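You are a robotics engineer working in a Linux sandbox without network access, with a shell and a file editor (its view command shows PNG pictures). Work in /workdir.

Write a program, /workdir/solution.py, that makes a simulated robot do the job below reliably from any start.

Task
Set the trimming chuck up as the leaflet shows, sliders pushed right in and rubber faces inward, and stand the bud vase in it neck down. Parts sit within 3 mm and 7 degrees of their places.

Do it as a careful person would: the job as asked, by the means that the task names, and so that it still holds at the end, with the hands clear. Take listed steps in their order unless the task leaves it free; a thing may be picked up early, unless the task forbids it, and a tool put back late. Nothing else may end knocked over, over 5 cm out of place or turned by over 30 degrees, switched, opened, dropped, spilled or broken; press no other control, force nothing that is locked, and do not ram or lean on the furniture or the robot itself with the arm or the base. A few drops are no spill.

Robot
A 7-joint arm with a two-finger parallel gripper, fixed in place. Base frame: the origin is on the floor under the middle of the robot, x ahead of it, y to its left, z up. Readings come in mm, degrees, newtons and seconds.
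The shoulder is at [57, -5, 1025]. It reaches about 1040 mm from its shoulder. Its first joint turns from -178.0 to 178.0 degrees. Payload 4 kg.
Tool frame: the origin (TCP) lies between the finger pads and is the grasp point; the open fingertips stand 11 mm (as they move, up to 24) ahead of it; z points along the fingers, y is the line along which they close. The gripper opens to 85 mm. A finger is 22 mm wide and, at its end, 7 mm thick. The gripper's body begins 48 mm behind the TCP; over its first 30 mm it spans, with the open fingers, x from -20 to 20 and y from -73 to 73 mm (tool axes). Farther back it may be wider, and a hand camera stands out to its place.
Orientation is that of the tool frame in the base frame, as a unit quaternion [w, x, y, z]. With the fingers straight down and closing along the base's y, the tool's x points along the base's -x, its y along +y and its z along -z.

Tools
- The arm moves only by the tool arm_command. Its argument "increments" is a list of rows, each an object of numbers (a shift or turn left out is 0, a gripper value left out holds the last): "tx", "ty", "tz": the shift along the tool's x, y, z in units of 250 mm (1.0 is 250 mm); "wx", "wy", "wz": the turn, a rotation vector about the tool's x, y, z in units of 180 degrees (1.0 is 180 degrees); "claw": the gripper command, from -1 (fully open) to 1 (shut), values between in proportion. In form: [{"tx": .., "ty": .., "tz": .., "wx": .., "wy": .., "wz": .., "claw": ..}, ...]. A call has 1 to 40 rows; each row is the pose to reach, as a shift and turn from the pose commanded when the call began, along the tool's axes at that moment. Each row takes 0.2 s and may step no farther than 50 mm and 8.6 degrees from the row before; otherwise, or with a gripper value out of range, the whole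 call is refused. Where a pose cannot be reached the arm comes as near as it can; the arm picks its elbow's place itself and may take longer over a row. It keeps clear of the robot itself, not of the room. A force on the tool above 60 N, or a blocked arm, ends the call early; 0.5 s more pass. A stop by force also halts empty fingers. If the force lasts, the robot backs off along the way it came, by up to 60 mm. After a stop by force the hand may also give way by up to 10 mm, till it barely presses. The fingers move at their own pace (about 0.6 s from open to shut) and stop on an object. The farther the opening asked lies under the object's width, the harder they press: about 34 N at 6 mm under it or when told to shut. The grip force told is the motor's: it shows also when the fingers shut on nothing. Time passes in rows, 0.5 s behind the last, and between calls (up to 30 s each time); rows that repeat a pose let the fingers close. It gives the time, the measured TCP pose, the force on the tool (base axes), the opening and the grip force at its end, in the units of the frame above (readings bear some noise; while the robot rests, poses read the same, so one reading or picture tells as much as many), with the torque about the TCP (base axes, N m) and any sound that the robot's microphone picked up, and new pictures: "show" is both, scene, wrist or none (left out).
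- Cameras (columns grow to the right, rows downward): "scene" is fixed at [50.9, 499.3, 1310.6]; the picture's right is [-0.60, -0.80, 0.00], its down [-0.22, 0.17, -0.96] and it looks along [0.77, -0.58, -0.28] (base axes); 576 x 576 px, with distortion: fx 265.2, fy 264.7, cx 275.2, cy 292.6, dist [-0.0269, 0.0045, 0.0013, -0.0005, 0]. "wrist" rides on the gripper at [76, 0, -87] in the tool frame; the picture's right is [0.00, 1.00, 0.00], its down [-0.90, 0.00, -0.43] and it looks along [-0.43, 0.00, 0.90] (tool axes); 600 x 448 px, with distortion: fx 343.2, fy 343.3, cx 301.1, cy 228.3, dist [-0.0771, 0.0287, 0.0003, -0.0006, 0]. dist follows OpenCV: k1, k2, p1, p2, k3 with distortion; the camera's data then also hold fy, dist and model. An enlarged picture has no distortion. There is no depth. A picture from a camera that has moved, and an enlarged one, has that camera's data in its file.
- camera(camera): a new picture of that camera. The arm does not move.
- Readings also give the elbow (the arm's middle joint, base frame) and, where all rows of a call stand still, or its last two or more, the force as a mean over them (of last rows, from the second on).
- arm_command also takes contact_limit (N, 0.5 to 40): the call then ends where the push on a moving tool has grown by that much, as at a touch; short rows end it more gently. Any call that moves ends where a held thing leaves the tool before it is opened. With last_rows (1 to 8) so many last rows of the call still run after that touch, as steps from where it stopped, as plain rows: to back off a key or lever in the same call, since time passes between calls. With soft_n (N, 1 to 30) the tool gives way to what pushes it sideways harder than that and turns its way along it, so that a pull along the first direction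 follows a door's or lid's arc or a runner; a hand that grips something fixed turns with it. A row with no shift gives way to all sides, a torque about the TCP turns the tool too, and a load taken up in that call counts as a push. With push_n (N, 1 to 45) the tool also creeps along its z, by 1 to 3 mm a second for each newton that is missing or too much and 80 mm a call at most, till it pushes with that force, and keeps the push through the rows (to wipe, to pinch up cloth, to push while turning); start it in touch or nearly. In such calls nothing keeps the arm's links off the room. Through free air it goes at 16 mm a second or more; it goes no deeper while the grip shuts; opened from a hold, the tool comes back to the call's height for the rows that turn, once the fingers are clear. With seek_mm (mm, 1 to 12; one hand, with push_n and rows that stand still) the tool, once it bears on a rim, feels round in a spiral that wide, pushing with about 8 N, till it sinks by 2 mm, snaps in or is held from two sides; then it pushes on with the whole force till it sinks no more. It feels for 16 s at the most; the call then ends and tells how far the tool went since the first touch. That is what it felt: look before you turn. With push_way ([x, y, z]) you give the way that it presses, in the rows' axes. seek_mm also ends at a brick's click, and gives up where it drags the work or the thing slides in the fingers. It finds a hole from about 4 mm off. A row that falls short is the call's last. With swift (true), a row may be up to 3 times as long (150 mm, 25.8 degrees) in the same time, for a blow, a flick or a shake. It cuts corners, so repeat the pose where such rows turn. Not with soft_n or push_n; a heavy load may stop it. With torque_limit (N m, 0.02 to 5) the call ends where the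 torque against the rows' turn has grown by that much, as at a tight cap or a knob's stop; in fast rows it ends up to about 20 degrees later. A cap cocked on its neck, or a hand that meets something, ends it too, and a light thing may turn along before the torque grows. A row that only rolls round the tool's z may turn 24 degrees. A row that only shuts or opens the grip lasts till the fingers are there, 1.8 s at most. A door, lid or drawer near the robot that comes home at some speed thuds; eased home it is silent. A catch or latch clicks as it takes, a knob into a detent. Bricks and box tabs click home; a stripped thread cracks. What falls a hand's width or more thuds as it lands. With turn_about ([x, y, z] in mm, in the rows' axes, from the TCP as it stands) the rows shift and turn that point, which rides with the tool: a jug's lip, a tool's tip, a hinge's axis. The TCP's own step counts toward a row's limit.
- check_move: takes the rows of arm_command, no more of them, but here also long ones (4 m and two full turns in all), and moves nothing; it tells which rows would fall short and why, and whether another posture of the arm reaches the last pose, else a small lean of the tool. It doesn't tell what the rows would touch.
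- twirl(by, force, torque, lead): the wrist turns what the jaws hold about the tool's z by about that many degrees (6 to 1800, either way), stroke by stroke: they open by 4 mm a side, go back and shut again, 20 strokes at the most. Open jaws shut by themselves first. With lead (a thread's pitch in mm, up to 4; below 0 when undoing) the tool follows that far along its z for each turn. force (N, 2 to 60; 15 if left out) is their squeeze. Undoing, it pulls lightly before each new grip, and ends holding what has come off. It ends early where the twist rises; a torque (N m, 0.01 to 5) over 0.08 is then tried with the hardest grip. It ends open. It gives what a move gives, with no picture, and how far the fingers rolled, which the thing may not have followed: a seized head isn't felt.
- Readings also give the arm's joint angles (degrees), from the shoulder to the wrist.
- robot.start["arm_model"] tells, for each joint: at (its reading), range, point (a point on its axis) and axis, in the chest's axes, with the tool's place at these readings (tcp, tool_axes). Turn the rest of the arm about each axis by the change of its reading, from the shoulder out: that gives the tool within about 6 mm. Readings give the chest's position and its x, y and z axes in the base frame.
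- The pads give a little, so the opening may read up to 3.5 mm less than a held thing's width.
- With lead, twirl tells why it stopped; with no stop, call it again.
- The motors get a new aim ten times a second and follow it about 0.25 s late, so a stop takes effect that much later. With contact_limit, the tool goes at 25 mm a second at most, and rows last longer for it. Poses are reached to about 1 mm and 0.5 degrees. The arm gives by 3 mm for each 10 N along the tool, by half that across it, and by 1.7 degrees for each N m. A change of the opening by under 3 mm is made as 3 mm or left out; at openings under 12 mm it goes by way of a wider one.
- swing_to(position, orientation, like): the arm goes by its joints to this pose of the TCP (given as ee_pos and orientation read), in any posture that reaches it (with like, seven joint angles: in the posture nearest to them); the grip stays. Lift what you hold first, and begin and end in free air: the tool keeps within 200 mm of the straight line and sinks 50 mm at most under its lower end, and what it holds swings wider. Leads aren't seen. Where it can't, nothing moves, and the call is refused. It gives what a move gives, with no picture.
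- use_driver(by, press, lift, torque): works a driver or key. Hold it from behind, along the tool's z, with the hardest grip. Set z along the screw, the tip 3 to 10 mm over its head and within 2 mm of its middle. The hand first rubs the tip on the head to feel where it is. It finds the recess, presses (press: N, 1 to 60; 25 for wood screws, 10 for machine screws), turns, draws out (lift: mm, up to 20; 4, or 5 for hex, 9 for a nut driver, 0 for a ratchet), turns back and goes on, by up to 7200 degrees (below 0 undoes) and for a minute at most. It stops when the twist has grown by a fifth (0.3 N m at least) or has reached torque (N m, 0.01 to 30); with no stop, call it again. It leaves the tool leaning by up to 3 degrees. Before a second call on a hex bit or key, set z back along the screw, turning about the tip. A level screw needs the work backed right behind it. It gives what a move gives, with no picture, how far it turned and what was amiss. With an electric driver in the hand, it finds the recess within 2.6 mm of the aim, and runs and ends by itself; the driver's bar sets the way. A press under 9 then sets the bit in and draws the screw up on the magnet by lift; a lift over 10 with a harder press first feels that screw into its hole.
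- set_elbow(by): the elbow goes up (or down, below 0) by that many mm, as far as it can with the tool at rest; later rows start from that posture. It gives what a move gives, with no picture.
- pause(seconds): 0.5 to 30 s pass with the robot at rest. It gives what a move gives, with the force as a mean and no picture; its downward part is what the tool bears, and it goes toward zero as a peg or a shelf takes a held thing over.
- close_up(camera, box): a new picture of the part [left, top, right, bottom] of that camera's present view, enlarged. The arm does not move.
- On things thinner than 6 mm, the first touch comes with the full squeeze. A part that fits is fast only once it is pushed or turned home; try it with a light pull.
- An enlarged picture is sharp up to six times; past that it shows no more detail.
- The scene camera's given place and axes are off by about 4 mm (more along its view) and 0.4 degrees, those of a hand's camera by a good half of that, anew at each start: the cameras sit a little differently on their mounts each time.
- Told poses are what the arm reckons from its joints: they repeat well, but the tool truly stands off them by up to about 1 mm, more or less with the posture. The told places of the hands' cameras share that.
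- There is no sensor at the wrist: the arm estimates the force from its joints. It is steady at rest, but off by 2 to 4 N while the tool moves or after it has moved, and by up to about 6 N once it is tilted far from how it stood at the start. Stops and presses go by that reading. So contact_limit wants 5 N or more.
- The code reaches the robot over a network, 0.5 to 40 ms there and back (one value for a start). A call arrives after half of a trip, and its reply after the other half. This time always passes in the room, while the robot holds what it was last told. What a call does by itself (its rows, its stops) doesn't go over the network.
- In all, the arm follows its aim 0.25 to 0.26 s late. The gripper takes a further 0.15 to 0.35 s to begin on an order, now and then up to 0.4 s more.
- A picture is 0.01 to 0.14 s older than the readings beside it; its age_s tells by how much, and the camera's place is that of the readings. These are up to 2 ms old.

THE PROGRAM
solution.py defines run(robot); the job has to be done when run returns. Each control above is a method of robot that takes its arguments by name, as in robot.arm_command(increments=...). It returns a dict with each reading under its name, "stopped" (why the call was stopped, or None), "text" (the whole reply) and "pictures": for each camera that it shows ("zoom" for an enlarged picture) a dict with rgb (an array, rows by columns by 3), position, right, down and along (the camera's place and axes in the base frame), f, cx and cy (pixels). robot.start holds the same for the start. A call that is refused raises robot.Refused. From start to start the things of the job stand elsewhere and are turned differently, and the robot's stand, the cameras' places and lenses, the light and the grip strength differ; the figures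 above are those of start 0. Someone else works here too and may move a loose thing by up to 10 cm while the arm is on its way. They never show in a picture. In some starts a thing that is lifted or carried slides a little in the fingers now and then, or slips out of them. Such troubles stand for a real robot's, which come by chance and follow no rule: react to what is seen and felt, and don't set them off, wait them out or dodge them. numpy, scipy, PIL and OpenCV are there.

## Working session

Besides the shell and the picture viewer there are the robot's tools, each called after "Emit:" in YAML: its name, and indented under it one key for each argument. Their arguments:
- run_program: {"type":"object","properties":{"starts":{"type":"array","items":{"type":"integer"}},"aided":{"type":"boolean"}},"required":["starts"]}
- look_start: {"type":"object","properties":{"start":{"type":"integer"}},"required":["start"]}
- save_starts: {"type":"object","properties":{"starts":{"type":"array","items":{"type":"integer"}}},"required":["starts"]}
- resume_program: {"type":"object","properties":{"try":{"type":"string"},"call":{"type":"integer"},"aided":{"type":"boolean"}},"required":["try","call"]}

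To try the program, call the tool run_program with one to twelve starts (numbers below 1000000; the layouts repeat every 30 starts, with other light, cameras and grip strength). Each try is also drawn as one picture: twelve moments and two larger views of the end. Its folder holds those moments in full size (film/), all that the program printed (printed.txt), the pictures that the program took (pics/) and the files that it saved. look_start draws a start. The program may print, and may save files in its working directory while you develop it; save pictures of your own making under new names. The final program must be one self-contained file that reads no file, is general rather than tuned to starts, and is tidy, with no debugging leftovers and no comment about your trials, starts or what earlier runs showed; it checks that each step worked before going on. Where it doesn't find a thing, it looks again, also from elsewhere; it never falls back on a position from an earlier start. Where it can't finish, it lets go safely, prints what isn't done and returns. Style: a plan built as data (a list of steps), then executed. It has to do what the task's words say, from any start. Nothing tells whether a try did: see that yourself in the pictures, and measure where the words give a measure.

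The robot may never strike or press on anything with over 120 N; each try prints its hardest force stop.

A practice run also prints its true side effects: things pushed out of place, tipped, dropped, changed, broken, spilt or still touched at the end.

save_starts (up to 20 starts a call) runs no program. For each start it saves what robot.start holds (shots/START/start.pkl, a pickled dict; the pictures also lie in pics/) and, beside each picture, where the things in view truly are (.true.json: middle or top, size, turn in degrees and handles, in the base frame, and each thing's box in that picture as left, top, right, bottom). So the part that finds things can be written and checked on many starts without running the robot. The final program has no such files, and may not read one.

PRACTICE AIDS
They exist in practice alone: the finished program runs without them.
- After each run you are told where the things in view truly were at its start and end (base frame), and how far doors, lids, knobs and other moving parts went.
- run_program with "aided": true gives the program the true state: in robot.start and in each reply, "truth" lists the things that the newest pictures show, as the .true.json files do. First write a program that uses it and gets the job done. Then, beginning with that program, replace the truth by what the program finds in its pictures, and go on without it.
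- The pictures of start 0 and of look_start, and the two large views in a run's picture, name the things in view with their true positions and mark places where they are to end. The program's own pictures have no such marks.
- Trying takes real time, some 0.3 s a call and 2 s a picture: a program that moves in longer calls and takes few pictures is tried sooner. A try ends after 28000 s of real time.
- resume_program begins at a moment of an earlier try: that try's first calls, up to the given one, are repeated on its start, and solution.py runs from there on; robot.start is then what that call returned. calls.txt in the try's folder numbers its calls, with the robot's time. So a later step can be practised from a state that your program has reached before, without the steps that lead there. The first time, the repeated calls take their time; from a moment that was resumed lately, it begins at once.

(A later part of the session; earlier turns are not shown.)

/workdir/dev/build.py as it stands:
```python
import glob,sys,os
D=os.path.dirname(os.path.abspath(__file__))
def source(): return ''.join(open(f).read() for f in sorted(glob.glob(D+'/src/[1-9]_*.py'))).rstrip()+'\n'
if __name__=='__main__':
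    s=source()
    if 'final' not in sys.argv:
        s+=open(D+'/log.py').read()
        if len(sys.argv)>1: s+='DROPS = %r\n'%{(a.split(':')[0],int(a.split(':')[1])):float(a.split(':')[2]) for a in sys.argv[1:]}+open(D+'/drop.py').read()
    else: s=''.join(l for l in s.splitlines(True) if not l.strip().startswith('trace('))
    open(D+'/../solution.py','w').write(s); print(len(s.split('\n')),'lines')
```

Emit:
run_program:
  starts: [200,201,202,203,204,205,206,207,208,209,210,211]

```text
start 200: the program ran to its end; ended at 301 s after 229 calls; force stops 0; side effects: none; picture: runs/039_start200/film.png
truly, at the start (base frame, mm): chuck plate middle [502.0, 103.0, 753.0], turned 92.0 degrees; chuck slider middle [456.0, 293.0, 758.0], turned -3.0 degrees; square rod middle [443.0, -83.0, 781.0], turned -55.0 degrees; chuck jaw middle [441.0, 345.0, 754.0], turned -19.0 degrees; chuck slider middle [528.0, 281.0, 758.0], turned -9.0 degrees; square rod middle [463.0, -113.0, 781.0], turned -55.0 degrees; chuck jaw middle [545.0, 354.0, 754.0], turned -105.0 degrees; chuck slider middle [658.0, 236.0, 758.0], turned -78.0 degrees; square rod middle [484.0, -142.0, 781.0], turned -55.0 degrees; chuck jaw middle [377.0, 289.0, 754.0], turned 50.0 degrees; upturned bud vase middle [653.0, -160.0, 793.0], turned 105.0 degrees; leaflet middle [828.0, 105.0, 873.0], turned -90.0 degrees
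truly, at the end (base frame, mm): chuck plate middle [501.0, 103.0, 753.0], turned 92.0 degrees; chuck slider middle [476.0, 53.0, 770.0], turned 62.0 degrees; square rod middle [476.0, 53.0, 803.0], turned -28.0 degrees; chuck jaw middle [480.0, 61.0, 836.0], turned -118.0 degrees; chuck slider middle [472.0, 151.0, 770.0], turned -58.0 degrees; square rod middle [557.0, 106.0, 803.0], turned 2.0 degrees; chuck jaw middle [477.0, 144.0, 836.0], turned 122.0 degrees; chuck slider middle [557.0, 105.0, 770.0], turned -178.0 degrees; square rod middle [472.0, 151.0, 803.0], turned -58.0 degrees; chuck jaw middle [548.0, 106.0, 836.0], turned 2.0 degrees; upturned bud vase middle [501.0, 103.0, 820.0], turned 159.0 degrees; rod block middle [463.0, -113.0, 752.0], turned -55.0 degrees; bisque collar middle [637.0, -107.0, 755.0], turned -79.0 degrees; leaflet middle [828.0, 105.0, 873.0], turned -90.0 degrees
Done: the chuck is set up and the vase stands in it.

start 201: the program ran to its end; ended at 319 s after 241 calls; force stops 0; side effects: none; picture: runs/039_start201/film.png
truly, at the start (base frame, mm): chuck plate middle [638.0, 192.0, 753.0], turned -88.0 degrees; chuck slider middle [427.0, 355.0, 758.0], turned -113.0 degrees; square rod middle [429.0, 29.0, 781.0], turned -85.0 degrees; chuck jaw middle [764.0, 402.0, 754.0], turned 86.0 degrees; chuck slider middle [463.0, 250.0, 758.0], turned 68.0 degrees; square rod middle [432.0, -7.0, 781.0], turned -85.0 degrees; chuck jaw middle [632.0, 408.0, 754.0], turned -166.0 degrees; chuck slider middle [696.0, 405.0, 758.0], turned -156.0 degrees; square rod middle [435.0, -42.0, 781.0], turned -85.0 degrees; chuck jaw middle [584.0, 44.0, 754.0], turned -4.0 degrees; upturned bud vase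 middle [732.0, -65.0, 793.0], turned -166.0 degrees; rod block middle [432.0, -7.0, 752.0], turned -85.0 degrees; bisque collar middle [645.0, -40.0, 755.0], turned -90.0 degrees; red thumb nut middle [560.0, -315.0, 876.0], turned -90.0 degrees
truly, at the end (base frame, mm): chuck plate middle [638.0, 192.0, 753.0], turned -88.0 degrees; chuck slider middle [664.0, 241.0, 770.0], turned -119.0 degrees; square rod middle [665.0, 241.0, 803.0], turned -29.0 degrees; chuck jaw middle [663.0, 152.0, 836.0], turned -59.0 degrees; chuck slider middle [582.0, 190.0, 770.0], turned 2.0 degrees; square rod middle [582.0, 190.0, 803.0], turned 2.0 degrees; chuck jaw middle [661.0, 233.0, 836.0], turned 61.0 degrees; chuck slider middle [668.0, 143.0, 770.0], turned 121.0 degrees; chuck jaw middle [591.0, 190.0, 836.0], turned -178.0 degrees; upturned bud vase middle [638.0, 192.0, 820.0], turned -172.0 degrees; leaflet middle [875.0, 155.0, 873.0], turned -90.0 degrees; bisque collar middle [645.0, -40.0, 755.0], turned -90.0 degrees; rod block middle [431.0, -7.0, 752.0], turned -85.0 degrees
Done: the chuck is set up and the vase stands in it.

start 202: the program ran to its end; ended at 295 s after 227 calls; force stops 0; side effects: none; picture: runs/039_start202/film.png
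truly, at the start (base frame, mm): chuck plate middle [596.0, 154.0, 753.0], turned -87.0 degrees; chuck slider middle [444.0, 337.0, 758.0], turned -19.0 degrees; square rod middle [452.0, -24.0, 781.0], turned -79.0 degrees; chuck jaw middle [674.0, 401.0, 754.0], turned 11.0 degrees; chuck slider middle [538.0, 322.0, 758.0], turned -17.0 degrees; square rod middle [459.0, -59.0, 781.0], turned -79.0 degrees; chuck jaw middle [550.0, 415.0, 754.0], turned -72.0 degrees; chuck slider middle [685.0, 310.0, 758.0], turned -21.0 degrees; square rod middle [466.0, -94.0, 781.0], turned -79.0 degrees; chuck jaw middle [729.0, 375.0, 754.0], turned -67.0 degrees; upturned bud vase middle [559.0, -96.0, 793.0], turned 115.0 degrees; rod block middle [459.0, -59.0, 752.0], turned -79.0 degrees; bisque collar middle [645.0, -40.0, 755.0], turned -90.0 degrees
truly, at the end (base frame, mm): chuck plate middle [596.0, 154.0, 753.0], turned -87.0 degrees; chuck slider middle [540.0, 151.0, 770.0], turned 3.0 degrees; chuck jaw middle [549.0, 152.0, 836.0], turned -177.0 degrees; chuck slider middle [623.0, 203.0, 770.0], turned 63.0 degrees; square rod middle [540.0, 152.0, 803.0], turned 3.0 degrees; chuck jaw middle [618.0, 194.0, 836.0], turned 63.0 degrees; chuck slider middle [627.0, 106.0, 770.0], turned -58.0 degrees; chuck jaw middle [621.0, 114.0, 836.0], turned -57.0 degrees; upturned bud vase middle [596.0, 153.0, 820.0], turned 109.0 degrees; bisque collar middle [645.0, -40.0, 755.0], turned -90.0 degrees; leaflet middle [880.0, 139.0, 873.0], turned -90.0 degrees; rod block middle [459.0, -59.0, 752.0], turned -79.0 degrees
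Done: the chuck is set up and the vase stands in it.

start 203: the program ran to its end; ended at 344 s after 246 calls; force stops 0; side effects: none; picture: runs/039_start203/film.png
truly, at the start (base frame, mm): chuck plate middle [670.0, 5.0, 753.0], turned -90.0 degrees; chuck slider middle [503.0, 27.0, 758.0], turned 53.0 degrees; square rod middle [521.0, -178.0, 781.0], turned -86.0 degrees; chuck jaw middle [507.0, 253.0, 754.0], turned -38.0 degrees; chuck slider middle [488.0, 96.0, 758.0], turned 95.0 degrees; square rod middle [524.0, -214.0, 781.0], turned -86.0 degrees; chuck jaw middle [602.0, 187.0, 754.0], turned -118.0 degrees; chuck slider middle [698.0, 175.0, 758.0], turned -129.0 degrees; square rod middle [526.0, -250.0, 781.0], turned -86.0 degrees; chuck jaw middle [758.0, 169.0, 754.0], turned -78.0 degrees; upturned bud vase middle [767.0, -177.0, 793.0], turned -113.0 degrees
truly, at the end (base frame, mm): chuck plate middle [670.0, 5.0, 753.0], turned -90.0 degrees; chuck slider middle [614.0, 5.0, 770.0], turned 0.0 degrees; chuck jaw middle [694.0, 46.0, 836.0], turned 60.0 degrees; chuck slider middle [699.0, 54.0, 770.0], turned 60.0 degrees; square rod middle [614.0, 5.0, 803.0], turned -90.0 degrees; chuck jaw middle [623.0, 4.0, 836.0], turned -180.0 degrees; chuck slider middle [698.0, -44.0, 770.0], turned 120.0 degrees; square rod middle [698.0, 53.0, 803.0], turned -30.0 degrees; chuck jaw middle [693.0, -35.0, 835.0], turned -60.0 degrees; upturned bud vase middle [670.0, 6.0, 820.0], turned -76.0 degrees; leaflet middle [925.0, 14.0, 873.0], turned -89.0 degrees; bisque collar middle [695.0, -190.0, 755.0], turned -90.0 degrees; rod block middle [524.0, -214.0, 752.0], turned -86.0 degrees
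Done: the chuck is set up and the vase stands in it.

start 204: the program ran to its end; ended at 308 s after 234 calls; force stops 0; side effects: none; picture: runs/039_start204/film.png
truly, at the start (base frame, mm): chuck plate middle [620.0, 66.0, 753.0], turned -99.0 degrees; chuck slider middle [445.0, 290.0, 758.0], turned -114.0 degrees; square rod middle [559.0, -105.0, 781.0], turned -85.0 degrees; chuck jaw middle [521.0, 240.0, 754.0], turned 108.0 degrees; chuck slider middle [581.0, 277.0, 758.0], turned 8.0 degrees; square rod middle [562.0, -141.0, 781.0], turned -85.0 degrees; chuck jaw middle [440.0, 105.0, 754.0], turned 13.0 degrees; chuck slider middle [694.0, 272.0, 758.0], turned 55.0 degrees; square rod middle [565.0, -177.0, 781.0], turned -85.0 degrees; chuck jaw middle [770.0, 235.0, 754.0], turned 136.0 degrees; upturned bud vase middle [714.0, -148.0, 793.0], turned 103.0 degrees
truly, at the end (base frame, mm): chuck plate middle [620.0, 66.0, 753.0], turned -99.0 degrees; chuck slider middle [565.0, 75.0, 770.0], turned 171.0 degrees; chuck jaw middle [650.0, 102.0, 836.0], turned 51.0 degrees; chuck slider middle [656.0, 110.0, 770.0], turned 51.0 degrees; square rod middle [566.0, 75.0, 803.0], turned -99.0 degrees; chuck jaw middle [575.0, 74.0, 836.0], turned 171.0 degrees; chuck slider middle [641.0, 13.0, 770.0], turned -69.0 degrees; chuck jaw middle [638.0, 23.0, 836.0], turned -69.0 degrees; upturned bud vase middle [621.0, 66.0, 820.0], turned -173.0 degrees; leaflet middle [879.0, -25.0, 873.0], turned -89.0 degrees; bisque collar middle [645.0, -140.0, 755.0], turned -90.0 degrees; rod block middle [562.0, -141.0, 752.0], turned -86.0 degrees
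Done: the chuck is set up and the vase stands in it.

start 205: the program ran to its end; ended at 374 s after 283 calls; force stops 0; side effects: none; picture: runs/039_start205/film.png
truly, at the start (base frame, mm): chuck plate middle [547.0, 106.0, 753.0], turned -91.0 degrees; chuck slider middle [429.0, 275.0, 758.0], turned 165.0 degrees; square rod middle [460.0, -57.0, 781.0], turned -59.0 degrees; chuck jaw middle [377.0, 345.0, 754.0], turned -36.0 degrees; chuck slider middle [536.0, 260.0, 758.0], turned 12.0 degrees; square rod middle [479.0, -87.0, 781.0], turned -59.0 degrees; chuck jaw middle [603.0, 263.0, 754.0], turned 145.0 degrees; chuck slider middle [559.0, 337.0, 758.0], turned -95.0 degrees; square rod middle [498.0, -118.0, 781.0], turned -59.0 degrees; chuck jaw middle [675.0, 312.0, 754.0], turned 79.0 degrees; upturned bud vase middle [633.0, -166.0, 793.0], turned -95.0 degrees
truly, at the end (base frame, mm): chuck plate middle [547.0, 106.0, 753.0], turned -91.0 degrees; chuck slider middle [576.0, 153.0, 770.0], turned -121.0 degrees; chuck jaw middle [570.0, 64.0, 836.0], turned -61.0 degrees; chuck slider middle [575.0, 55.0, 770.0], turned -61.0 degrees; square rod middle [491.0, 106.0, 803.0], turned -1.0 degrees; chuck jaw middle [499.0, 106.0, 836.0], turned 179.0 degrees; chuck slider middle [491.0, 106.0, 770.0], turned 179.0 degrees; square rod middle [576.0, 153.0, 803.0], turned -31.0 degrees; chuck jaw middle [572.0, 145.0, 836.0], turned 59.0 degrees; upturned bud vase middle [546.0, 105.0, 820.0], turned -1.0 degrees; bisque collar middle [595.0, -90.0, 755.0], turned -90.0 degrees; leaflet middle [825.0, 105.0, 873.0], turned -92.0 degrees; rod block middle [480.0, -87.0, 752.0], turned -59.0 degrees
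Trouble: stopped in row 2: the held thing left the tool; the commanded pose is now the measured one.
Done: the chuck is set up and the vase stands in it.

start 206: the program ran to its end; ended at 298 s after 228 calls; force stops 0; side effects: none; picture: runs/039_start206/film.png
truly, at the start (base frame, mm): chuck plate middle [664.0, 154.0, 753.0], turned -92.0 degrees; chuck slider middle [488.0, 423.0, 758.0], turned 1.0 degrees; square rod middle [572.0, -22.0, 781.0], turned -93.0 degrees; chuck jaw middle [483.0, 80.0, 754.0], turned 124.0 degrees; chuck slider middle [722.0, 378.0, 758.0], turned 76.0 degrees; square rod middle [570.0, -57.0, 781.0], turned -93.0 degrees; chuck jaw middle [600.0, 344.0, 754.0], turned 67.0 degrees; chuck slider middle [671.0, 320.0, 758.0], turned 48.0 degrees; square rod middle [569.0, -93.0, 781.0], turned -93.0 degrees; chuck jaw middle [609.0, 406.0, 754.0], turned 94.0 degrees; upturned bud vase middle [779.0, -48.0, 793.0], turned 33.0 degrees; red thumb nut middle [610.0, -315.0, 876.0], turned -90.0 degrees; rod block middle [570.0, -57.0, 752.0], turned -93.0 degrees; brush bridge middle [610.0, -400.0, 853.0], turned -90.0 degrees; bisque collar middle [695.0, -40.0, 755.0], turned -90.0 degrees; new screen middle [610.0, -400.0, 827.0], turned -90.0 degrees
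truly, at the end (base frame, mm): chuck plate middle [664.0, 154.0, 753.0], turned -92.0 degrees; chuck slider middle [693.0, 202.0, 770.0], turned 58.0 degrees; chuck jaw middle [616.0, 157.0, 836.0], turned 178.0 degrees; chuck slider middle [691.0, 105.0, 770.0], turned -62.0 degrees; square rod middle [608.0, 156.0, 803.0], turned -2.0 degrees; chuck jaw middle [689.0, 194.0, 836.0], turned 58.0 degrees; chuck slider middle [607.0, 156.0, 770.0], turned -2.0 degrees; square rod middle [693.0, 202.0, 803.0], turned -32.0 degrees; chuck jaw middle [687.0, 113.0, 836.0], turned -62.0 degrees; upturned bud vase middle [663.0, 154.0, 820.0], turned 28.0 degrees; leaflet middle [937.0, 138.0, 873.0], turned -90.0 degrees; bisque collar middle [695.0, -40.0, 755.0], turned -90.0 degrees; rod block middle [570.0, -57.0, 752.0], turned -93.0 degrees
Done: the chuck is set up and the vase stands in it.

start 207: the program ran to its end; ended at 545 s after 372 calls; force stops 0; side effects: none; picture: runs/039_start207/film.png
truly, at the start (base frame, mm): chuck plate middle [732.0, 107.0, 753.0], turned -91.0 degrees; chuck slider middle [554.0, 171.0, 758.0], turned -50.0 degrees; square rod middle [532.0, -5.0, 781.0], turned -84.0 degrees; chuck jaw middle [561.0, 284.0, 754.0], turned -179.0 degrees; chuck slider middle [634.0, 263.0, 758.0], turned -71.0 degrees; square rod middle [535.0, -40.0, 781.0], turned -84.0 degrees; chuck jaw middle [627.0, 365.0, 754.0], turned 128.0 degrees; chuck slider middle [698.0, 311.0, 758.0], turned 11.0 degrees; square rod middle [539.0, -76.0, 781.0], turned -84.0 degrees; chuck jaw middle [761.0, 352.0, 754.0], turned -29.0 degrees; upturned bud vase middle [755.0, -88.0, 793.0], turned 24.0 degrees; red thumb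 nut middle [660.0, -365.0, 876.0], turned -90.0 degrees; brush bridge middle [660.0, -450.0, 853.0], turned -90.0 degrees; new screen middle [660.0, -450.0, 827.0], turned -90.0 degrees; rod block middle [535.0, -40.0, 752.0], turned -84.0 degrees; red thumb nut middle [660.0, -535.0, 876.0], turned -90.0 degrees
truly, at the end (base frame, mm): chuck plate middle [732.0, 107.0, 753.0], turned -91.0 degrees; chuck slider middle [761.0, 155.0, 770.0], turned -121.0 degrees; chuck jaw middle [685.0, 108.0, 836.0], turned 179.0 degrees; chuck slider middle [760.0, 58.0, 770.0], turned 119.0 degrees; square rod middle [676.0, 108.0, 803.0], turned -1.0 degrees; chuck jaw middle [756.0, 147.0, 836.0], turned 59.0 degrees; chuck slider middle [676.0, 108.0, 770.0], turned -1.0 degrees; chuck jaw middle [755.0, 66.0, 836.0], turned -61.0 degrees; upturned bud vase middle [731.0, 106.0, 820.0], turned -50.0 degrees; leaflet middle [975.0, 30.0, 873.0], turned -87.0 degrees; bisque collar middle [705.0, -115.0, 755.0], turned -65.0 degrees; rod block middle [534.0, -41.0, 752.0], turned -84.0 degrees
Trouble: stopped in row 3: the held thing left the tool; the commanded pose is now the measured one.
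Trouble: stopped in row 2: the held thing left the tool; the commanded pose is now the measured one.
Trouble: the slider does not sit well in the fingers.
Done: the chuck is set up and the vase stands in it.

start 208: the program ran to its end; ended at 401 s after 273 calls; force stops 0; side effects: none; picture: runs/039_start208/film.png
truly, at the start (base frame, mm): chuck plate middle [670.0, 155.0, 753.0], turned -90.0 degrees; chuck slider middle [577.0, 384.0, 758.0], turned -154.0 degrees; square rod middle [519.0, -16.0, 781.0], turned -56.0 degrees; chuck jaw middle [856.0, 410.0, 754.0], turned -132.0 degrees; chuck slider middle [514.0, 265.0, 758.0], turned -143.0 degrees; square rod middle [539.0, -46.0, 781.0], turned -56.0 degrees; chuck jaw middle [667.0, 329.0, 754.0], turned 57.0 degrees; chuck slider middle [645.0, 402.0, 758.0], turned 149.0 degrees; square rod middle [559.0, -76.0, 781.0], turned -56.0 degrees; chuck jaw middle [600.0, 309.0, 754.0], turned 29.0 degrees; upturned bud vase middle [778.0, -39.0, 793.0], turned 27.0 degrees; rod block middle [539.0, -46.0, 752.0], turned -56.0 degrees; bisque collar middle [695.0, -40.0, 755.0], turned -90.0 degrees
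truly, at the end (base frame, mm): chuck plate middle [670.0, 155.0, 753.0], turned -90.0 degrees; chuck slider middle [614.0, 155.0, 770.0], turned -180.0 degrees; chuck jaw middle [693.0, 114.0, 836.0], turned -60.0 degrees; chuck slider middle [698.0, 204.0, 770.0], turned -120.0 degrees; square rod middle [614.0, 156.0, 803.0], turned 0.0 degrees; chuck jaw middle [623.0, 156.0, 836.0], turned 180.0 degrees; chuck slider middle [698.0, 106.0, 770.0], turned 120.0 degrees; square rod middle [698.0, 203.0, 803.0], turned -30.0 degrees; chuck jaw middle [694.0, 194.0, 835.0], turned 60.0 degrees; upturned bud vase middle [669.0, 154.0, 820.0], turned 74.0 degrees; leaflet middle [933.0, 140.0, 873.0], turned -89.0 degrees; bisque collar middle [695.0, -40.0, 755.0], turned -90.0 degrees; rod block middle [539.0, -46.0, 752.0], turned -56.0 degrees
Trouble: the jaw does not lie as it was seen.
Done: the chuck is set up and the vase stands in it.

start 209: the program ran to its end; ended at 1158 s after 624 calls; force stops 0; side effects: none; picture: runs/039_start209/film.png
truly, at the start (base frame, mm): chuck plate middle [513.0, 239.0, 753.0], turned -42.0 degrees; chuck slider middle [313.0, 354.0, 758.0], turned -135.0 degrees; square rod middle [532.0, 8.0, 781.0], turned -28.0 degrees; chuck jaw middle [237.0, 322.0, 754.0], turned -75.0 degrees; chuck slider middle [443.0, 464.0, 758.0], turned 17.0 degrees; square rod middle [564.0, -9.0, 781.0], turned -28.0 degrees; chuck jaw middle [374.0, 493.0, 754.0], turned 19.0 degrees; chuck slider middle [376.0, 377.0, 758.0], turned -143.0 degrees; square rod middle [596.0, -26.0, 781.0], turned -28.0 degrees; chuck jaw middle [545.0, 523.0, 754.0], turned 178.0 degrees; upturned bud vase middle [711.0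, 149.0, 793.0], turned -90.0 degrees
truly, at the end (base frame, mm): chuck plate middle [513.0, 239.0, 753.0], turned -42.0 degrees; chuck slider middle [496.0, 293.0, 770.0], turned -72.0 degrees; square rod middle [475.0, 197.0, 803.0], turned -42.0 degrees; chuck jaw middle [557.0, 230.0, 835.0], turned -13.0 degrees; chuck slider middle [568.0, 227.0, 770.0], turned -13.0 degrees; square rod middle [496.0, 292.0, 803.0], turned 18.0 degrees; chuck jaw middle [346.0, 348.0, 751.0], turned -150.0 degrees; chuck slider middle [475.0, 198.0, 770.0], turned 48.0 degrees; square rod middle [567.0, 227.0, 803.0], turned -13.0 degrees; chuck jaw middle [499.0, 283.0, 835.0], turned 108.0 degrees; upturned bud vase middle [711.0, 149.0, 793.0], turned -90.0 degrees; leaflet middle [769.0, 384.0, 873.0], turned -50.0 degrees; bisque collar middle [668.0, 118.0, 755.0], turned -19.0 degrees
Trouble: stopped in row 2: the held thing left the tool; the commanded pose is now the measured one.
Trouble: stopped in row 7: the held thing left the tool; the commanded pose is now the measured one.
Trouble: stopped in row 6: the held thing left the tool; the commanded pose is now the measured one.
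Trouble: stopped in row 21: the held thing left the tool; the commanded pose is now the measured one.
Trouble: the fingers missed the jaw.
Trouble: the jaw does not lie as it was seen.
Trouble: the jaw does not lie as it was seen.
Trouble: the jaw does not lie as it was seen.
Trouble: the jaw does not lie as it was seen.
Trouble: the jaw does not lie as it was seen.
Trouble: the jaw does not lie as it was seen.
Not done: put a jaw on rod 3, rubber face inward; stand the vase neck down between the jaws

start 210: the program ran to its end; ended at 322 s after 235 calls; force stops 0; side effects: none; picture: runs/039_start210/film.png
truly, at the start (base frame, mm): chuck plate middle [720.0, 105.0, 753.0], turned -90.0 degrees; chuck slider middle [648.0, 336.0, 758.0], turned 144.0 degrees; square rod middle [578.0, -98.0, 781.0], turned -80.0 degrees; chuck jaw middle [571.0, 280.0, 754.0], turned 166.0 degrees; chuck slider middle [627.0, 279.0, 758.0], turned -1.0 degrees; square rod middle [585.0, -133.0, 781.0], turned -80.0 degrees; chuck jaw middle [727.0, 342.0, 754.0], turned 91.0 degrees; chuck slider middle [800.0, 269.0, 758.0], turned 52.0 degrees; square rod middle [591.0, -169.0, 781.0], turned -80.0 degrees; chuck jaw middle [556.0, 94.0, 754.0], turned -78.0 degrees; upturned bud vase middle [731.0, -119.0, 793.0], turned -54.0 degrees; red thumb nut middle [660.0, -365.0, 876.0], turned -90.0 degrees; rod block middle [585.0, -133.0, 752.0], turned -80.0 degrees; brush bridge middle [660.0, -450.0, 853.0], turned -90.0 degrees; new screen middle [660.0, -450.0, 827.0], turned -90.0 degrees
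truly, at the end (base frame, mm): chuck plate middle [720.0, 105.0, 753.0], turned -90.0 degrees; chuck slider middle [749.0, 154.0, 770.0], turned -120.0 degrees; chuck jaw middle [672.0, 106.0, 836.0], turned 180.0 degrees; chuck slider middle [664.0, 106.0, 770.0], turned 0.0 degrees; square rod middle [664.0, 106.0, 803.0], turned 0.0 degrees; chuck jaw middle [743.0, 65.0, 836.0], turned -60.0 degrees; chuck slider middle [748.0, 56.0, 770.0], turned -60.0 degrees; square rod middle [749.0, 153.0, 803.0], turned -30.0 degrees; chuck jaw middle [745.0, 146.0, 836.0], turned 60.0 degrees; upturned bud vase middle [719.0, 106.0, 820.0], turned -117.0 degrees; bisque collar middle [696.0, -73.0, 755.0], turned -85.0 degrees; leaflet middle [971.0, 56.0, 873.0], turned -87.0 degrees; rod block middle [585.0, -134.0, 752.0], turned -80.0 degrees
Done: the chuck is set up and the vase stands in it.

start 211: the program ran to its end; ended at 342 s after 241 calls; force stops 0; side effects: none; picture: runs/039_start211/film.png
truly, at the start (base frame, mm): chuck plate middle [534.0, 78.0, 753.0], turned -87.0 degrees; chuck slider middle [489.0, 317.0, 758.0], turned -157.0 degrees; square rod middle [493.0, -149.0, 781.0], turned -118.0 degrees; chuck jaw middle [421.0, 285.0, 754.0], turned -131.0 degrees; chuck slider middle [620.0, 257.0, 758.0], turned -144.0 degrees; square rod middle [476.0, -181.0, 781.0], turned -118.0 degrees; chuck jaw middle [547.0, 267.0, 754.0], turned 105.0 degrees; chuck slider middle [680.0, 236.0, 758.0], turned 175.0 degrees; square rod middle [459.0, -212.0, 781.0], turned -118.0 degrees; chuck jaw middle [720.0, 322.0, 754.0], turned -56.0 degrees; upturned bud vase middle [675.0, -153.0, 793.0], turned 56.0 degrees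; red thumb nut middle [510.0, -415.0, 876.0], turned -90.0 degrees; rod block middle [476.0, -181.0, 752.0], turned -118.0 degrees; brush bridge middle [510.0, -500.0, 853.0], turned -90.0 degrees; new screen middle [510.0, -500.0, 827.0], turned -90.0 degrees; red thumb nut middle [510.0, -585.0, 876.0], turned -90.0 degrees
truly, at the end (base frame, mm): chuck plate middle [534.0, 78.0, 753.0], turned -87.0 degrees; chuck slider middle [478.0, 76.0, 770.0], turned -177.0 degrees; chuck jaw middle [486.0, 76.0, 836.0], turned -177.0 degrees; chuck slider middle [559.0, 129.0, 770.0], turned -117.0 degrees; square rod middle [478.0, 76.0, 803.0], turned -87.0 degrees; chuck jaw middle [555.0, 119.0, 835.0], turned 63.0 degrees; chuck slider middle [565.0, 31.0, 770.0], turned -57.0 degrees; square rod middle [559.0, 128.0, 803.0], turned -117.0 degrees; chuck jaw middle [560.0, 39.0, 836.0], turned -57.0 degrees; upturned bud vase middle [533.0, 78.0, 820.0], turned 54.0 degrees; leaflet middle [825.0, 55.0, 873.0], turned -90.0 degrees; bisque collar middle [595.0, -140.0, 755.0], turned -90.0 degrees; rod block middle [476.0, -181.0, 752.0], turned -119.0 degrees
Done: the chuck is set up and the vase stands in it.
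```

```bash
cd /workdir; cp solution.py dev/final_039.py; cp -r dev/src dev/src_bak_039; python3 dev/build.py; ls runs/039_start209/pics | tail -20; tail -60 runs/039_start209/calls.txt | tr '\n' ';'
```

```text
1851 lines
652_wrist.json
652_wrist.png
655_wrist.json
655_wrist.png
657_zoom.json
657_zoom.png
659_zoom.json
659_zoom.png
661_zoom.json
661_zoom.png
663_zoom.json
663_zoom.png
667_zoom.json
667_zoom.png
669_zoom.json
669_zoom.png
672_zoom.json
672_zoom.png
675_zoom.json
675_zoom.png
565 1023.7 s arm_command;566 1023.7 s camera;567 1026.2 s swing_to;568 1027.3 s arm_command;569 1027.3 s camera;570 1031.2 s arm_command;571 1031.2 s close_up;572 1034.9 s arm_command;573 1034.9 s close_up;574 1038.3 s arm_command;575 1038.3 s close_up;576 1041.7 s arm_command;577 1041.7 s close_up;578 1054.2 s set_elbow;579 1058.3 s arm_command;580 1058.3 s close_up;581 1061.9 s arm_command;582 1061.9 s close_up;583 1067.5 s arm_command;584 1067.5 s close_up;585 1072.1 s arm_command;586 1077.8 s arm_command;587 1077.9 s close_up;588 1079.0 s arm_command;589 1080.0 s arm_command;590 1081.1 s arm_command;591 1086.8 s arm_command;592 1086.8 s camera;593 1087.8 s arm_command;594 1087.8 s camera;595 1090.5 s arm_command;596 1090.5 s camera;597 1092.5 s arm_command;598 1092.5 s camera;599 1094.2 s arm_command;600 1094.2 s camera;601 1096.3 s swing_to;602 1097.4 s arm_command;603 1097.4 s camera;604 1101.7 s arm_command;605 1101.7 s close_up;606 1105.5 s arm_command;607 1105.5 s close_up;608 1108.9 s arm_command;609 1108.9 s close_up;610 1112.3 s arm_command;611 1112.3 s close_up;612 1130.8 s set_elbow;613 1134.9 s arm_command;614 1134.9 s close_up;615 1138.5 s arm_command;616 1138.5 s close_up;617 1139.8 s set_elbow;618 1145.4 s arm_command;619 1145.4 s close_up;620 1149.9 s arm_command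;621 1156.1 s arm_command;622 1156.1 s close_up;623 1157.3 s arm_command;624 1158.2 s arm_command;
```

View /workdir/runs/039_start209/film.png

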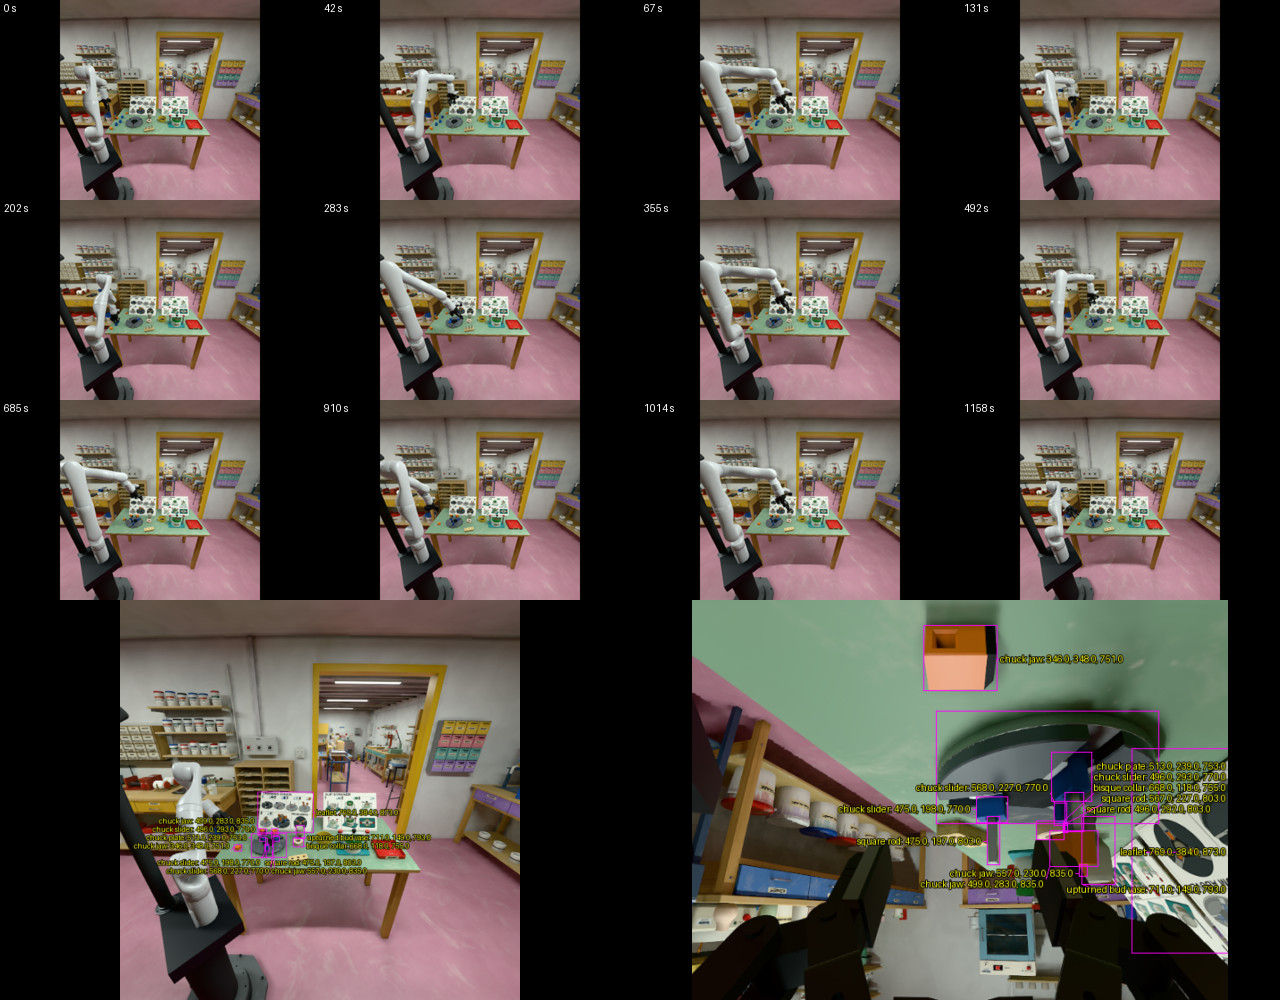

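Emit:
resume_program:
  try: "039_start209"
  call: 591
  aided: true

```text
start 209: the program ran to its end; ended at 1489 s after 220 calls; force stops 0; side effects: none; picture: runs/040_start209/film.png
truly, at the start (base frame, mm): chuck plate middle [513.0, 239.0, 753.0], turned -42.0 degrees; chuck slider middle [313.0, 354.0, 758.0], turned -135.0 degrees; square rod middle [532.0, 8.0, 781.0], turned -28.0 degrees; chuck jaw middle [237.0, 322.0, 754.0], turned -75.0 degrees; chuck slider middle [443.0, 464.0, 758.0], turned 17.0 degrees; square rod middle [564.0, -9.0, 781.0], turned -28.0 degrees; chuck jaw middle [374.0, 493.0, 754.0], turned 19.0 degrees; chuck slider middle [376.0, 377.0, 758.0], turned -143.0 degrees; square rod middle [596.0, -26.0, 781.0], turned -28.0 degrees; chuck jaw middle [545.0, 523.0, 754.0], turned 178.0 degrees; upturned bud vase middle [711.0, 149.0, 793.0], turned -90.0 degrees
truly, at the end (base frame, mm): chuck plate middle [513.0, 239.0, 753.0], turned -42.0 degrees; chuck slider middle [496.0, 293.0, 770.0], turned -72.0 degrees; square rod middle [475.0, 198.0, 803.0], turned -42.0 degrees; chuck jaw middle [558.0, 229.0, 835.0], turned -13.0 degrees; chuck slider middle [568.0, 227.0, 770.0], turned -13.0 degrees; chuck jaw middle [481.0, 204.0, 836.0], turned -132.0 degrees; chuck slider middle [475.0, 198.0, 770.0], turned 48.0 degrees; square rod middle [567.0, 227.0, 803.0], turned -13.0 degrees; chuck jaw middle [499.0, 284.0, 836.0], turned 108.0 degrees; upturned bud vase middle [512.0, 239.0, 820.0], turned -89.0 degrees; bisque collar middle [668.0, 118.0, 755.0], turned -19.0 degrees; leaflet middle [769.0, 384.0, 873.0], turned -50.0 degrees; rod block middle [563.0, -9.0, 752.0],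 turned -28.0 degrees
Trouble: no loose rod is in sight.
Trouble: the fingers missed the jaw.
Trouble: the jaw does not lie as it was seen.
Done: the chuck is set up and the vase stands in it.
```

```bash
cd /workdir; python3 - <<'E'
import cv2,glob,numpy as np
fs=sorted(glob.glob('runs/039_start209/pics/*zoom.png'))[-4:]
ims=[cv2.resize(cv2.imread(f),(480,358)) for f in fs]
print(fs)
cv2.imwrite('pics/a.png',np.vstack([np.hstack(ims[:2]),np.hstack(ims[2:])]))
E
```

```text
['runs/039_start209/pics/667_zoom.png', 'runs/039_start209/pics/669_zoom.png', 'runs/039_start209/pics/672_zoom.png', 'runs/039_start209/pics/675_zoom.png']
```

View /workdir/pics/a.png

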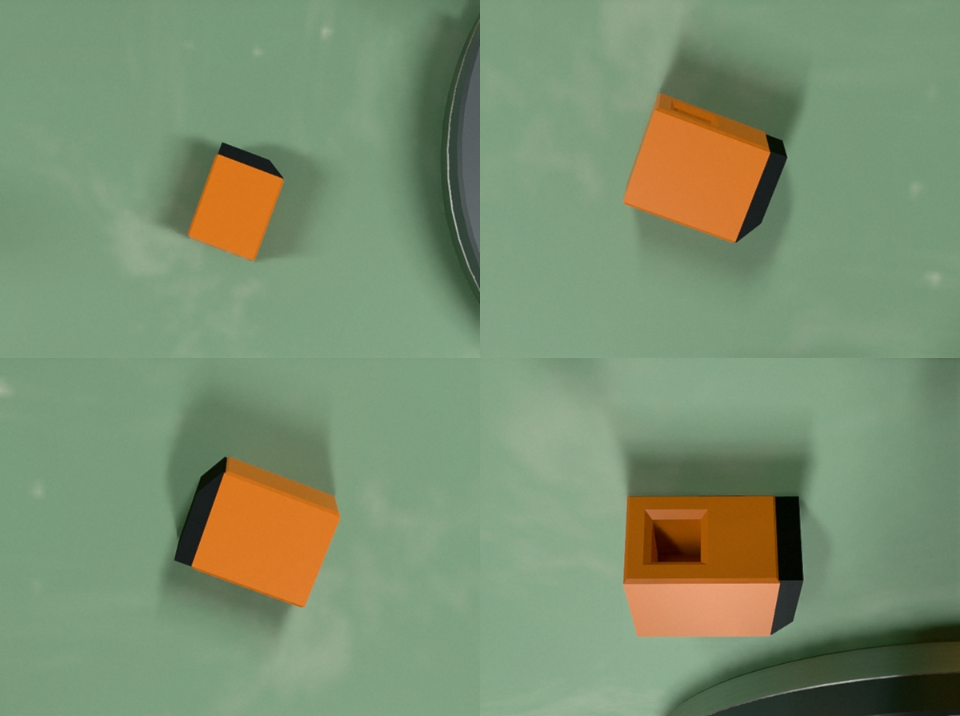

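```bash
cd /workdir; cut -c1-330 runs/040_start209/trace.txt | grep -v "fallen rod" | head -120
```

```text
 24 inspect jaw 0 0.84 [-2.1 -0.2 0.1] [0.0 -5.2 -0.1]
 24 inspect jaw 1 0.83 [-2.6 -0.5 0.0] [0.7 -5.7 -0.2]
 24 inspect rod 0 0.73 [0.1 0.4 -0.0] [-0.4 0.1 0.1]
 24 inspect rod 1 0.52 [-0.3 0.1 -0.0] [-0.1 -0.3 -0.2]
 24 inspect rod 2 0.61 [-0.1 0.3 -0.0] [-0.1 -0.1 0.7]
 24 inspect slider 0 0.76 [1.1 -0.2 0.1] [-0.1 -0.1 -1.5]
 24 inspect slider 1 0.79 [0.3 -0.0 -0.2] [0.0 -0.2 0.2]
 24 inspect slider 2 0.71 [0.3 0.1 0.1] [0.1 -0.2 0.3]
 26 rods [2.2 3.3 3.1]
 46 rods [3.2 3.1 2.8]
 46 survey 739.15 plate-true[-1.0 -0.0 -0.4] t0/0 block-true[-0.6 -0.4 -0.9] t0/0 jaw-true[-0.2 -1.0 0.4] t5/6 jaw-true[-0.3 -0.6 0.4] t6/6 rod-true[-0.1 0.4 -0.7] t0/3 rod-true[-1.0 0.3 -0.6] t0/3 slider-true[-0.3 -0.4 -0.6] t0/0 slider-true[-1.1 -0.3 -0.8] t0/0 slider-true[-0.9 -0.8 -0.5] t0/0 jaw-true[-0.1 -1.0 2.1] t0/90 vas
 46 STEP stand a rod in slider 3
 68 TROUBLE no loose rod is in sight
 93 inspect jaw 0 0.85 [-2.1 -0.1 0.2] [0.7 -5.0 0.0]
 93 inspect jaw 1 0.86 [-2.9 -0.3 0.1] [0.0 -4.5 1.6]
 93 inspect rod 0 0.65 [-0.4 0.3 -0.0] [-0.3 -0.4 0.2]
 93 inspect rod 1 0.54 [-0.9 -0.5 -0.0] [0.5 -0.9 -0.3]
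 93 inspect rod 2 0.76 [0.3 0.8 0.0] [-0.4 0.0 1.0]
 93 inspect slider 0 0.76 [0.8 -0.2 -0.1] [-0.1 -0.1 -1.5]
 93 inspect slider 1 0.80 [0.3 0.0 -0.2] [0.0 0.2 2.5]
 93 inspect slider 2 0.79 [0.9 0.5 -0.1] [0.0 -0.4 0.2]
 93 survey 739.15 plate-true[-1.2 0.5 -0.3] t0/0 block-true[-0.1 0.1 -0.8] t0/0 jaw-true[-0.4 -0.4 0.5] t5/6 jaw-true[-0.5 -0.4 0.5] t4/6 rod-true[-0.8 0.9 -0.7] t0/3 rod-true[-0.4 0.1 -0.7] t1/3 rod-true[-0.5 0.3 -0.6] t0/0 slider-true[-0.7 0.2 -0.7] t0/0 slider-true[-1.3 0.1 -0.9] t0/0 slider-true[-1.1 -0.9 -0.7] t0/0 jaw-true
 93 STEP put a jaw on rod 3, rubber face inward
 93 choose [346.2 346.8 753.2] cost 0.00 1.10 width 22 lean 0.00 None
 97 look 0.67 jaw-true[2.0 -2.3 2.1] t0/90
100 gripped 28.10 [0.5 -0.7 -0.1]
100 TROUBLE the fingers missed the jaw
124 inspect jaw 0 0.91 [-2.0 -0.1 -0.1] [0.2 -5.5 0.1]
124 inspect jaw 1 0.90 [-2.8 -0.7 0.4] [0.3 -5.3 0.6]
124 inspect rod 0 0.66 [0.2 0.5 -0.0] [-0.4 0.1 -0.1]
124 inspect rod 1 0.45 [-0.5 -0.3 -0.0] [0.3 -0.5 -0.1]
124 inspect rod 2 0.79 [0.2 0.7 -0.2] [-0.2 -0.2 0.8]
124 inspect slider 0 0.80 [1.2 -0.2 -0.2] [-0.1 0.0 -1.1]
124 inspect slider 1 0.81 [0.5 -0.6 -0.0] [0.1 -0.2 0.8]
124 inspect slider 2 0.83 [0.4 0.4 -0.1] [0.1 -0.2 0.0]
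124 fallen jaw [345.0 342.5 753.1] 0.75 jaw-true[0.1 -2.3 2.1] t0/90 0.83 jaw-true[-1.4 0.1 -0.8] t90/90 0.89 jaw-true[-1.1 -0.3 -0.8] t90/90 0.72 jaw-true[-0.3 -2.0 2.2] t0/90 0.34 jaw-true[-7.5 -4.5 7.1] t90/90 0.65 jaw-true[0.3 -3.9 7.1] t90/90 0.89 jaw-true[-1.0 -0.5 -0.2] t88/90
124 fallen jaw [647.5 670.0 785.1] 0.50 jaw-true[171.5 403.0 -81.9] t0/6 0.49 jaw-true[156.2 422.9 -84.9] t90/6 0.50 jaw-true[160.9 421.2 -84.9] t90/6 0.48 jaw-true[165.2 408.8 -81.9] t0/6 0.49 jaw-true[146.5 419.6 -76.9] t90/6 0.68 jaw-true[149.3 391.9 -53.2] t51/6
124 fallen jaw [582.5 680.0 833.1] 0.66 jaw-true[68.2 361.1 38.0] t54/6
124 fallen jaw [685.0 622.5 793.1] 0.32 jaw-true[198.3 357.2 -81.9] t0/6 0.34 jaw-true[200.9 358.4 -81.9] t0/6 0.46 jaw-true[200.1 351.8 -76.9] t90/6 0.60 jaw-true[201.0 365.5 -73.7] t47/6
124 fallen jaw [620.0 630.0 841.1] 0.74 jaw-true[99.3 340.4 27.9] t58/6
124 fallen jaw [605.0 617.5 865.1] 0.74 jaw-true[99.4 340.6 27.7] t58/6
130 closer 3 0.83 jaw-true[-0.5 -0.6 1.6] t88/90
130 survey 739.15 plate-true[-1.6 -0.2 -0.4] t0/0 block@[562.6 -8.4 751.1] jaw-true[-0.7 -1.2 0.2] t5/6 jaw-true[-0.6 -0.9 0.7] t5/6 rod-true[-0.7 0.2 -0.7] t0/3 rod-true[-1.5 0.2 -0.7] t0/3 rod-true[-1.0 -0.2 -0.9] t0/0 slider-true[-0.8 -0.6 -0.8] t0/0 slider-true[-1.2 -0.2 -0.7] t0/0 slider-true[-1.3 -1.1 -0.7] t0/0 vase-true[
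130 STEP put a jaw on rod 3, rubber face inward
130 choose [347.5 344.4 752.6] cost 2.89 5.23 width 38 lean 45.00 [472.5 432.5 753.1]
133 look 0.91 jaw-true[0.3 -0.9 1.5] t88/90
133 TROUBLE the jaw does not lie as it was seen
158 inspect jaw 0 0.83 [-2.2 -0.2 0.2] [0.4 -5.3 0.0]
158 inspect jaw 1 0.85 [-2.6 -0.6 0.2] [0.6 -5.1 1.1]
158 inspect rod 0 0.53 [-0.3 0.2 -0.0] [-0.2 -0.3 0.2]
158 inspect rod 1 0.68 [-1.0 -0.6 -0.0] [0.6 -0.9 -0.2]
158 inspect rod 2 0.71 [0.1 0.8 0.1] [0.1 0.1 0.0]
158 inspect slider 0 0.77 [0.9 -0.4 -0.3] [0.1 -0.1 -0.9]
158 inspect slider 1 0.79 [0.8 -0.0 -0.3] [0.0 -0.3 1.7]
158 inspect slider 2 0.78 [0.5 0.4 0.2] [-0.1 -0.2 0.2]
158 fallen jaw [345.0 342.5 753.2] 0.74 jaw-true[0.4 -2.2 2.2] t0/90 0.82 jaw-true[-1.1 0.1 -0.8] t90/90 0.87 jaw-true[-0.9 -0.2 -0.8] t90/90 0.70 jaw-true[-0.6 -0.6 2.2] t0/90 0.34 jaw-true[-2.9 -1.4 7.2] t90/90 0.66 jaw-true[2.0 -3.8 7.2] t90/90 0.90 jaw-true[-0.6 -0.6 0.5] t88/90
158 fallen jaw [620.0 700.0 785.2] 0.47 jaw-true[125.5 447.1 -81.8] t0/6 0.50 jaw-true[138.7 443.8 -84.8] t90/6 0.48 jaw-true[142.5 439.7 -84.8] t90/6 0.44 jaw-true[146.8 433.6 -81.8] t0/6 0.45 jaw-true[131.4 437.3 -76.8] t90/6 0.63 jaw-true[114.9 424.8 -50.5] t61/6
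158 fallen jaw [607.5 672.5 817.2] 0.70 jaw-true[80.6 357.1 30.4] t47/6
158 fallen jaw [357.5 337.5 793.2] 0.74 jaw-true[0.3 -2.1 2.2] t0/90 0.83 jaw-true[-1.1 0.1 -0.8] t90/90 0.87 jaw-true[-0.9 -0.2 -0.8] t90/90 0.70 jaw-true[-0.8 -0.4 2.2] t0/90 0.32 jaw-true[-9.8 8.0 7.2] t90/90 0.64 jaw-true[3.0 -0.5 7.2] t90/90 0.81 jaw-true[-0.9 -0.5 1.2] t13/90
158 fallen jaw [452.5 602.5 865.2] 0.75 jaw-true[102.7 250.6 107.8] t81/90
158 fallen jaw [672.5 632.5 793.2] 0.33 jaw-true[178.1 384.2 -76.8] t90/6 0.45 jaw-true[160.6 346.6 -29.5] t59/6
164 closer 3 0.84 jaw-true[-0.7 -0.5 -0.9] t90/90
164 survey 739.15 plate-true[-1.4 -0.3 -0.3] t0/0 block@[562.6 -9.0 751.2] jaw-true[-0.6 -1.2 0.5] t5/6 jaw-true[-0.6 -0.9 0.5] t5/6 rod-true[-0.9 0.1 -0.7] t0/3 rod-true[-0.5 -0.7 -0.7] t1/3 rod-true[-0.5 -0.3 -0.5] t0/0 slider-true[-0.9 -0.8 -1.0] t0/0 slider-true[-1.6 -0.2 -0.9] t0/0 slider-true[-1.1 -1.4 -0.4] t0/0 vase-true
164 STEP put a jaw on rod 3, rubber face inward
164 choose [347.3 344.5 750.1] cost 2.30 6.05 width 38 lean 60.00 [472.5 432.5 753.2]
167 look 0.98 jaw-true[-1.0 1.5 -0.5] t90/90
170 gripped 38.00 [0.2 -0.5 -0.2]
175 choose [472.5 432.5 753.2] cost 0.00 1.10 width 22 lean 0.00 None
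179 look 0.94 jaw-true[-0.8 -1.7 -0.6] t0/0
182 gripped 22.40 [0.1 -0.1 -0.4]
183 ref 0.87 [0.6 0.4 0.0] 0.01 jaw-true[-0.7 -2.4 -0.6] t0/0
186 plate 0.95 [0.2 -0.3 0.4] -0.09
187 hold 0.87 [-0.1 0.1 -1.1] -0.01 jaw-true[-1.4 -1.6 -1.0] t0/1
189 lowered True [0.0 0.3 -0.3]
192 plate 0.71 [-0.0 -0.1 -0.2] 0.01
192 confirm 2 0.87 [-1.4 0.3 0.1] [0.1 -4.6 -0.2] jaw-true[-1.4 -1.2 -0.4] t5/5
192 STEP stand the vase neck down between the jaws
192 choose [709.8 148.3 793.2] cost 0.35 0.00 width 56 lean 0.00 None
196 look 0.95 vase-true[-0.9 -0.1 0.1] t0/0
199 gripped 56.10 [0.1 -0.2 0.1]
200 ref 0.84 [0.2 -0.0 -0.0] -0.00 vase-true[-1.0 -0.3 0.1] t0/0
203 plate 0.84 [-0.6 0.9 -0.0] -0.04
204 hold 0.81 [-0.0 -0.1 0.0] -0.00 vase-true[-1.5 -0.6 -0.0] t0/0
206 lowered True [0.7 -0.5 0.7]
209 plate 0.80 [-0.2 -0.6 -0.4] 0.02
209 confirm 0 0.93 [-0.1 -0.1 -0.2] [-0.0 -0.3 -0.0] vase-true[-1.1 -0.4 -1.3] t0/0
219 inspect vase 0 0.87 [0.1 -0.2 1.5] [0.3 -0.3 -0.0]
219 inspect jaw 0 0.90 [-1.4 -0.1 0.7] [0.2 -4.2 0.3]
219 inspect jaw 1 0.86 [-1.3 -0.6 0.3] [-0.5 -4.9 0.7]
219 inspect jaw 2 0.89 [-0.8 0.5 0.8] [-0.6 -4.1 -0.2]
219 inspect rod 0 0.62 [-0.4 -0.2 -0.0] [0.2 -0.3 0.1]
219 inspect rod 1 0.55 [-0.2 -0.9 -0.0] [0.9 -0.1 0.5]
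219 inspect rod 2 0.51 [0.0 0.0 0.0] [-0.0 -0.0 -0.2]
219 inspect slider 0 0.78 [0.7 -0.3 0.0] [0.1 -0.0 -0.6]
219 inspect slider 1 0.77 [0.5 0.0 0.1] [-0.1 -0.4 0.4]
219 inspect slider 2 0.82 [0.0 0.6 -0.0] [-0.0 -0.2 -0.3]
```

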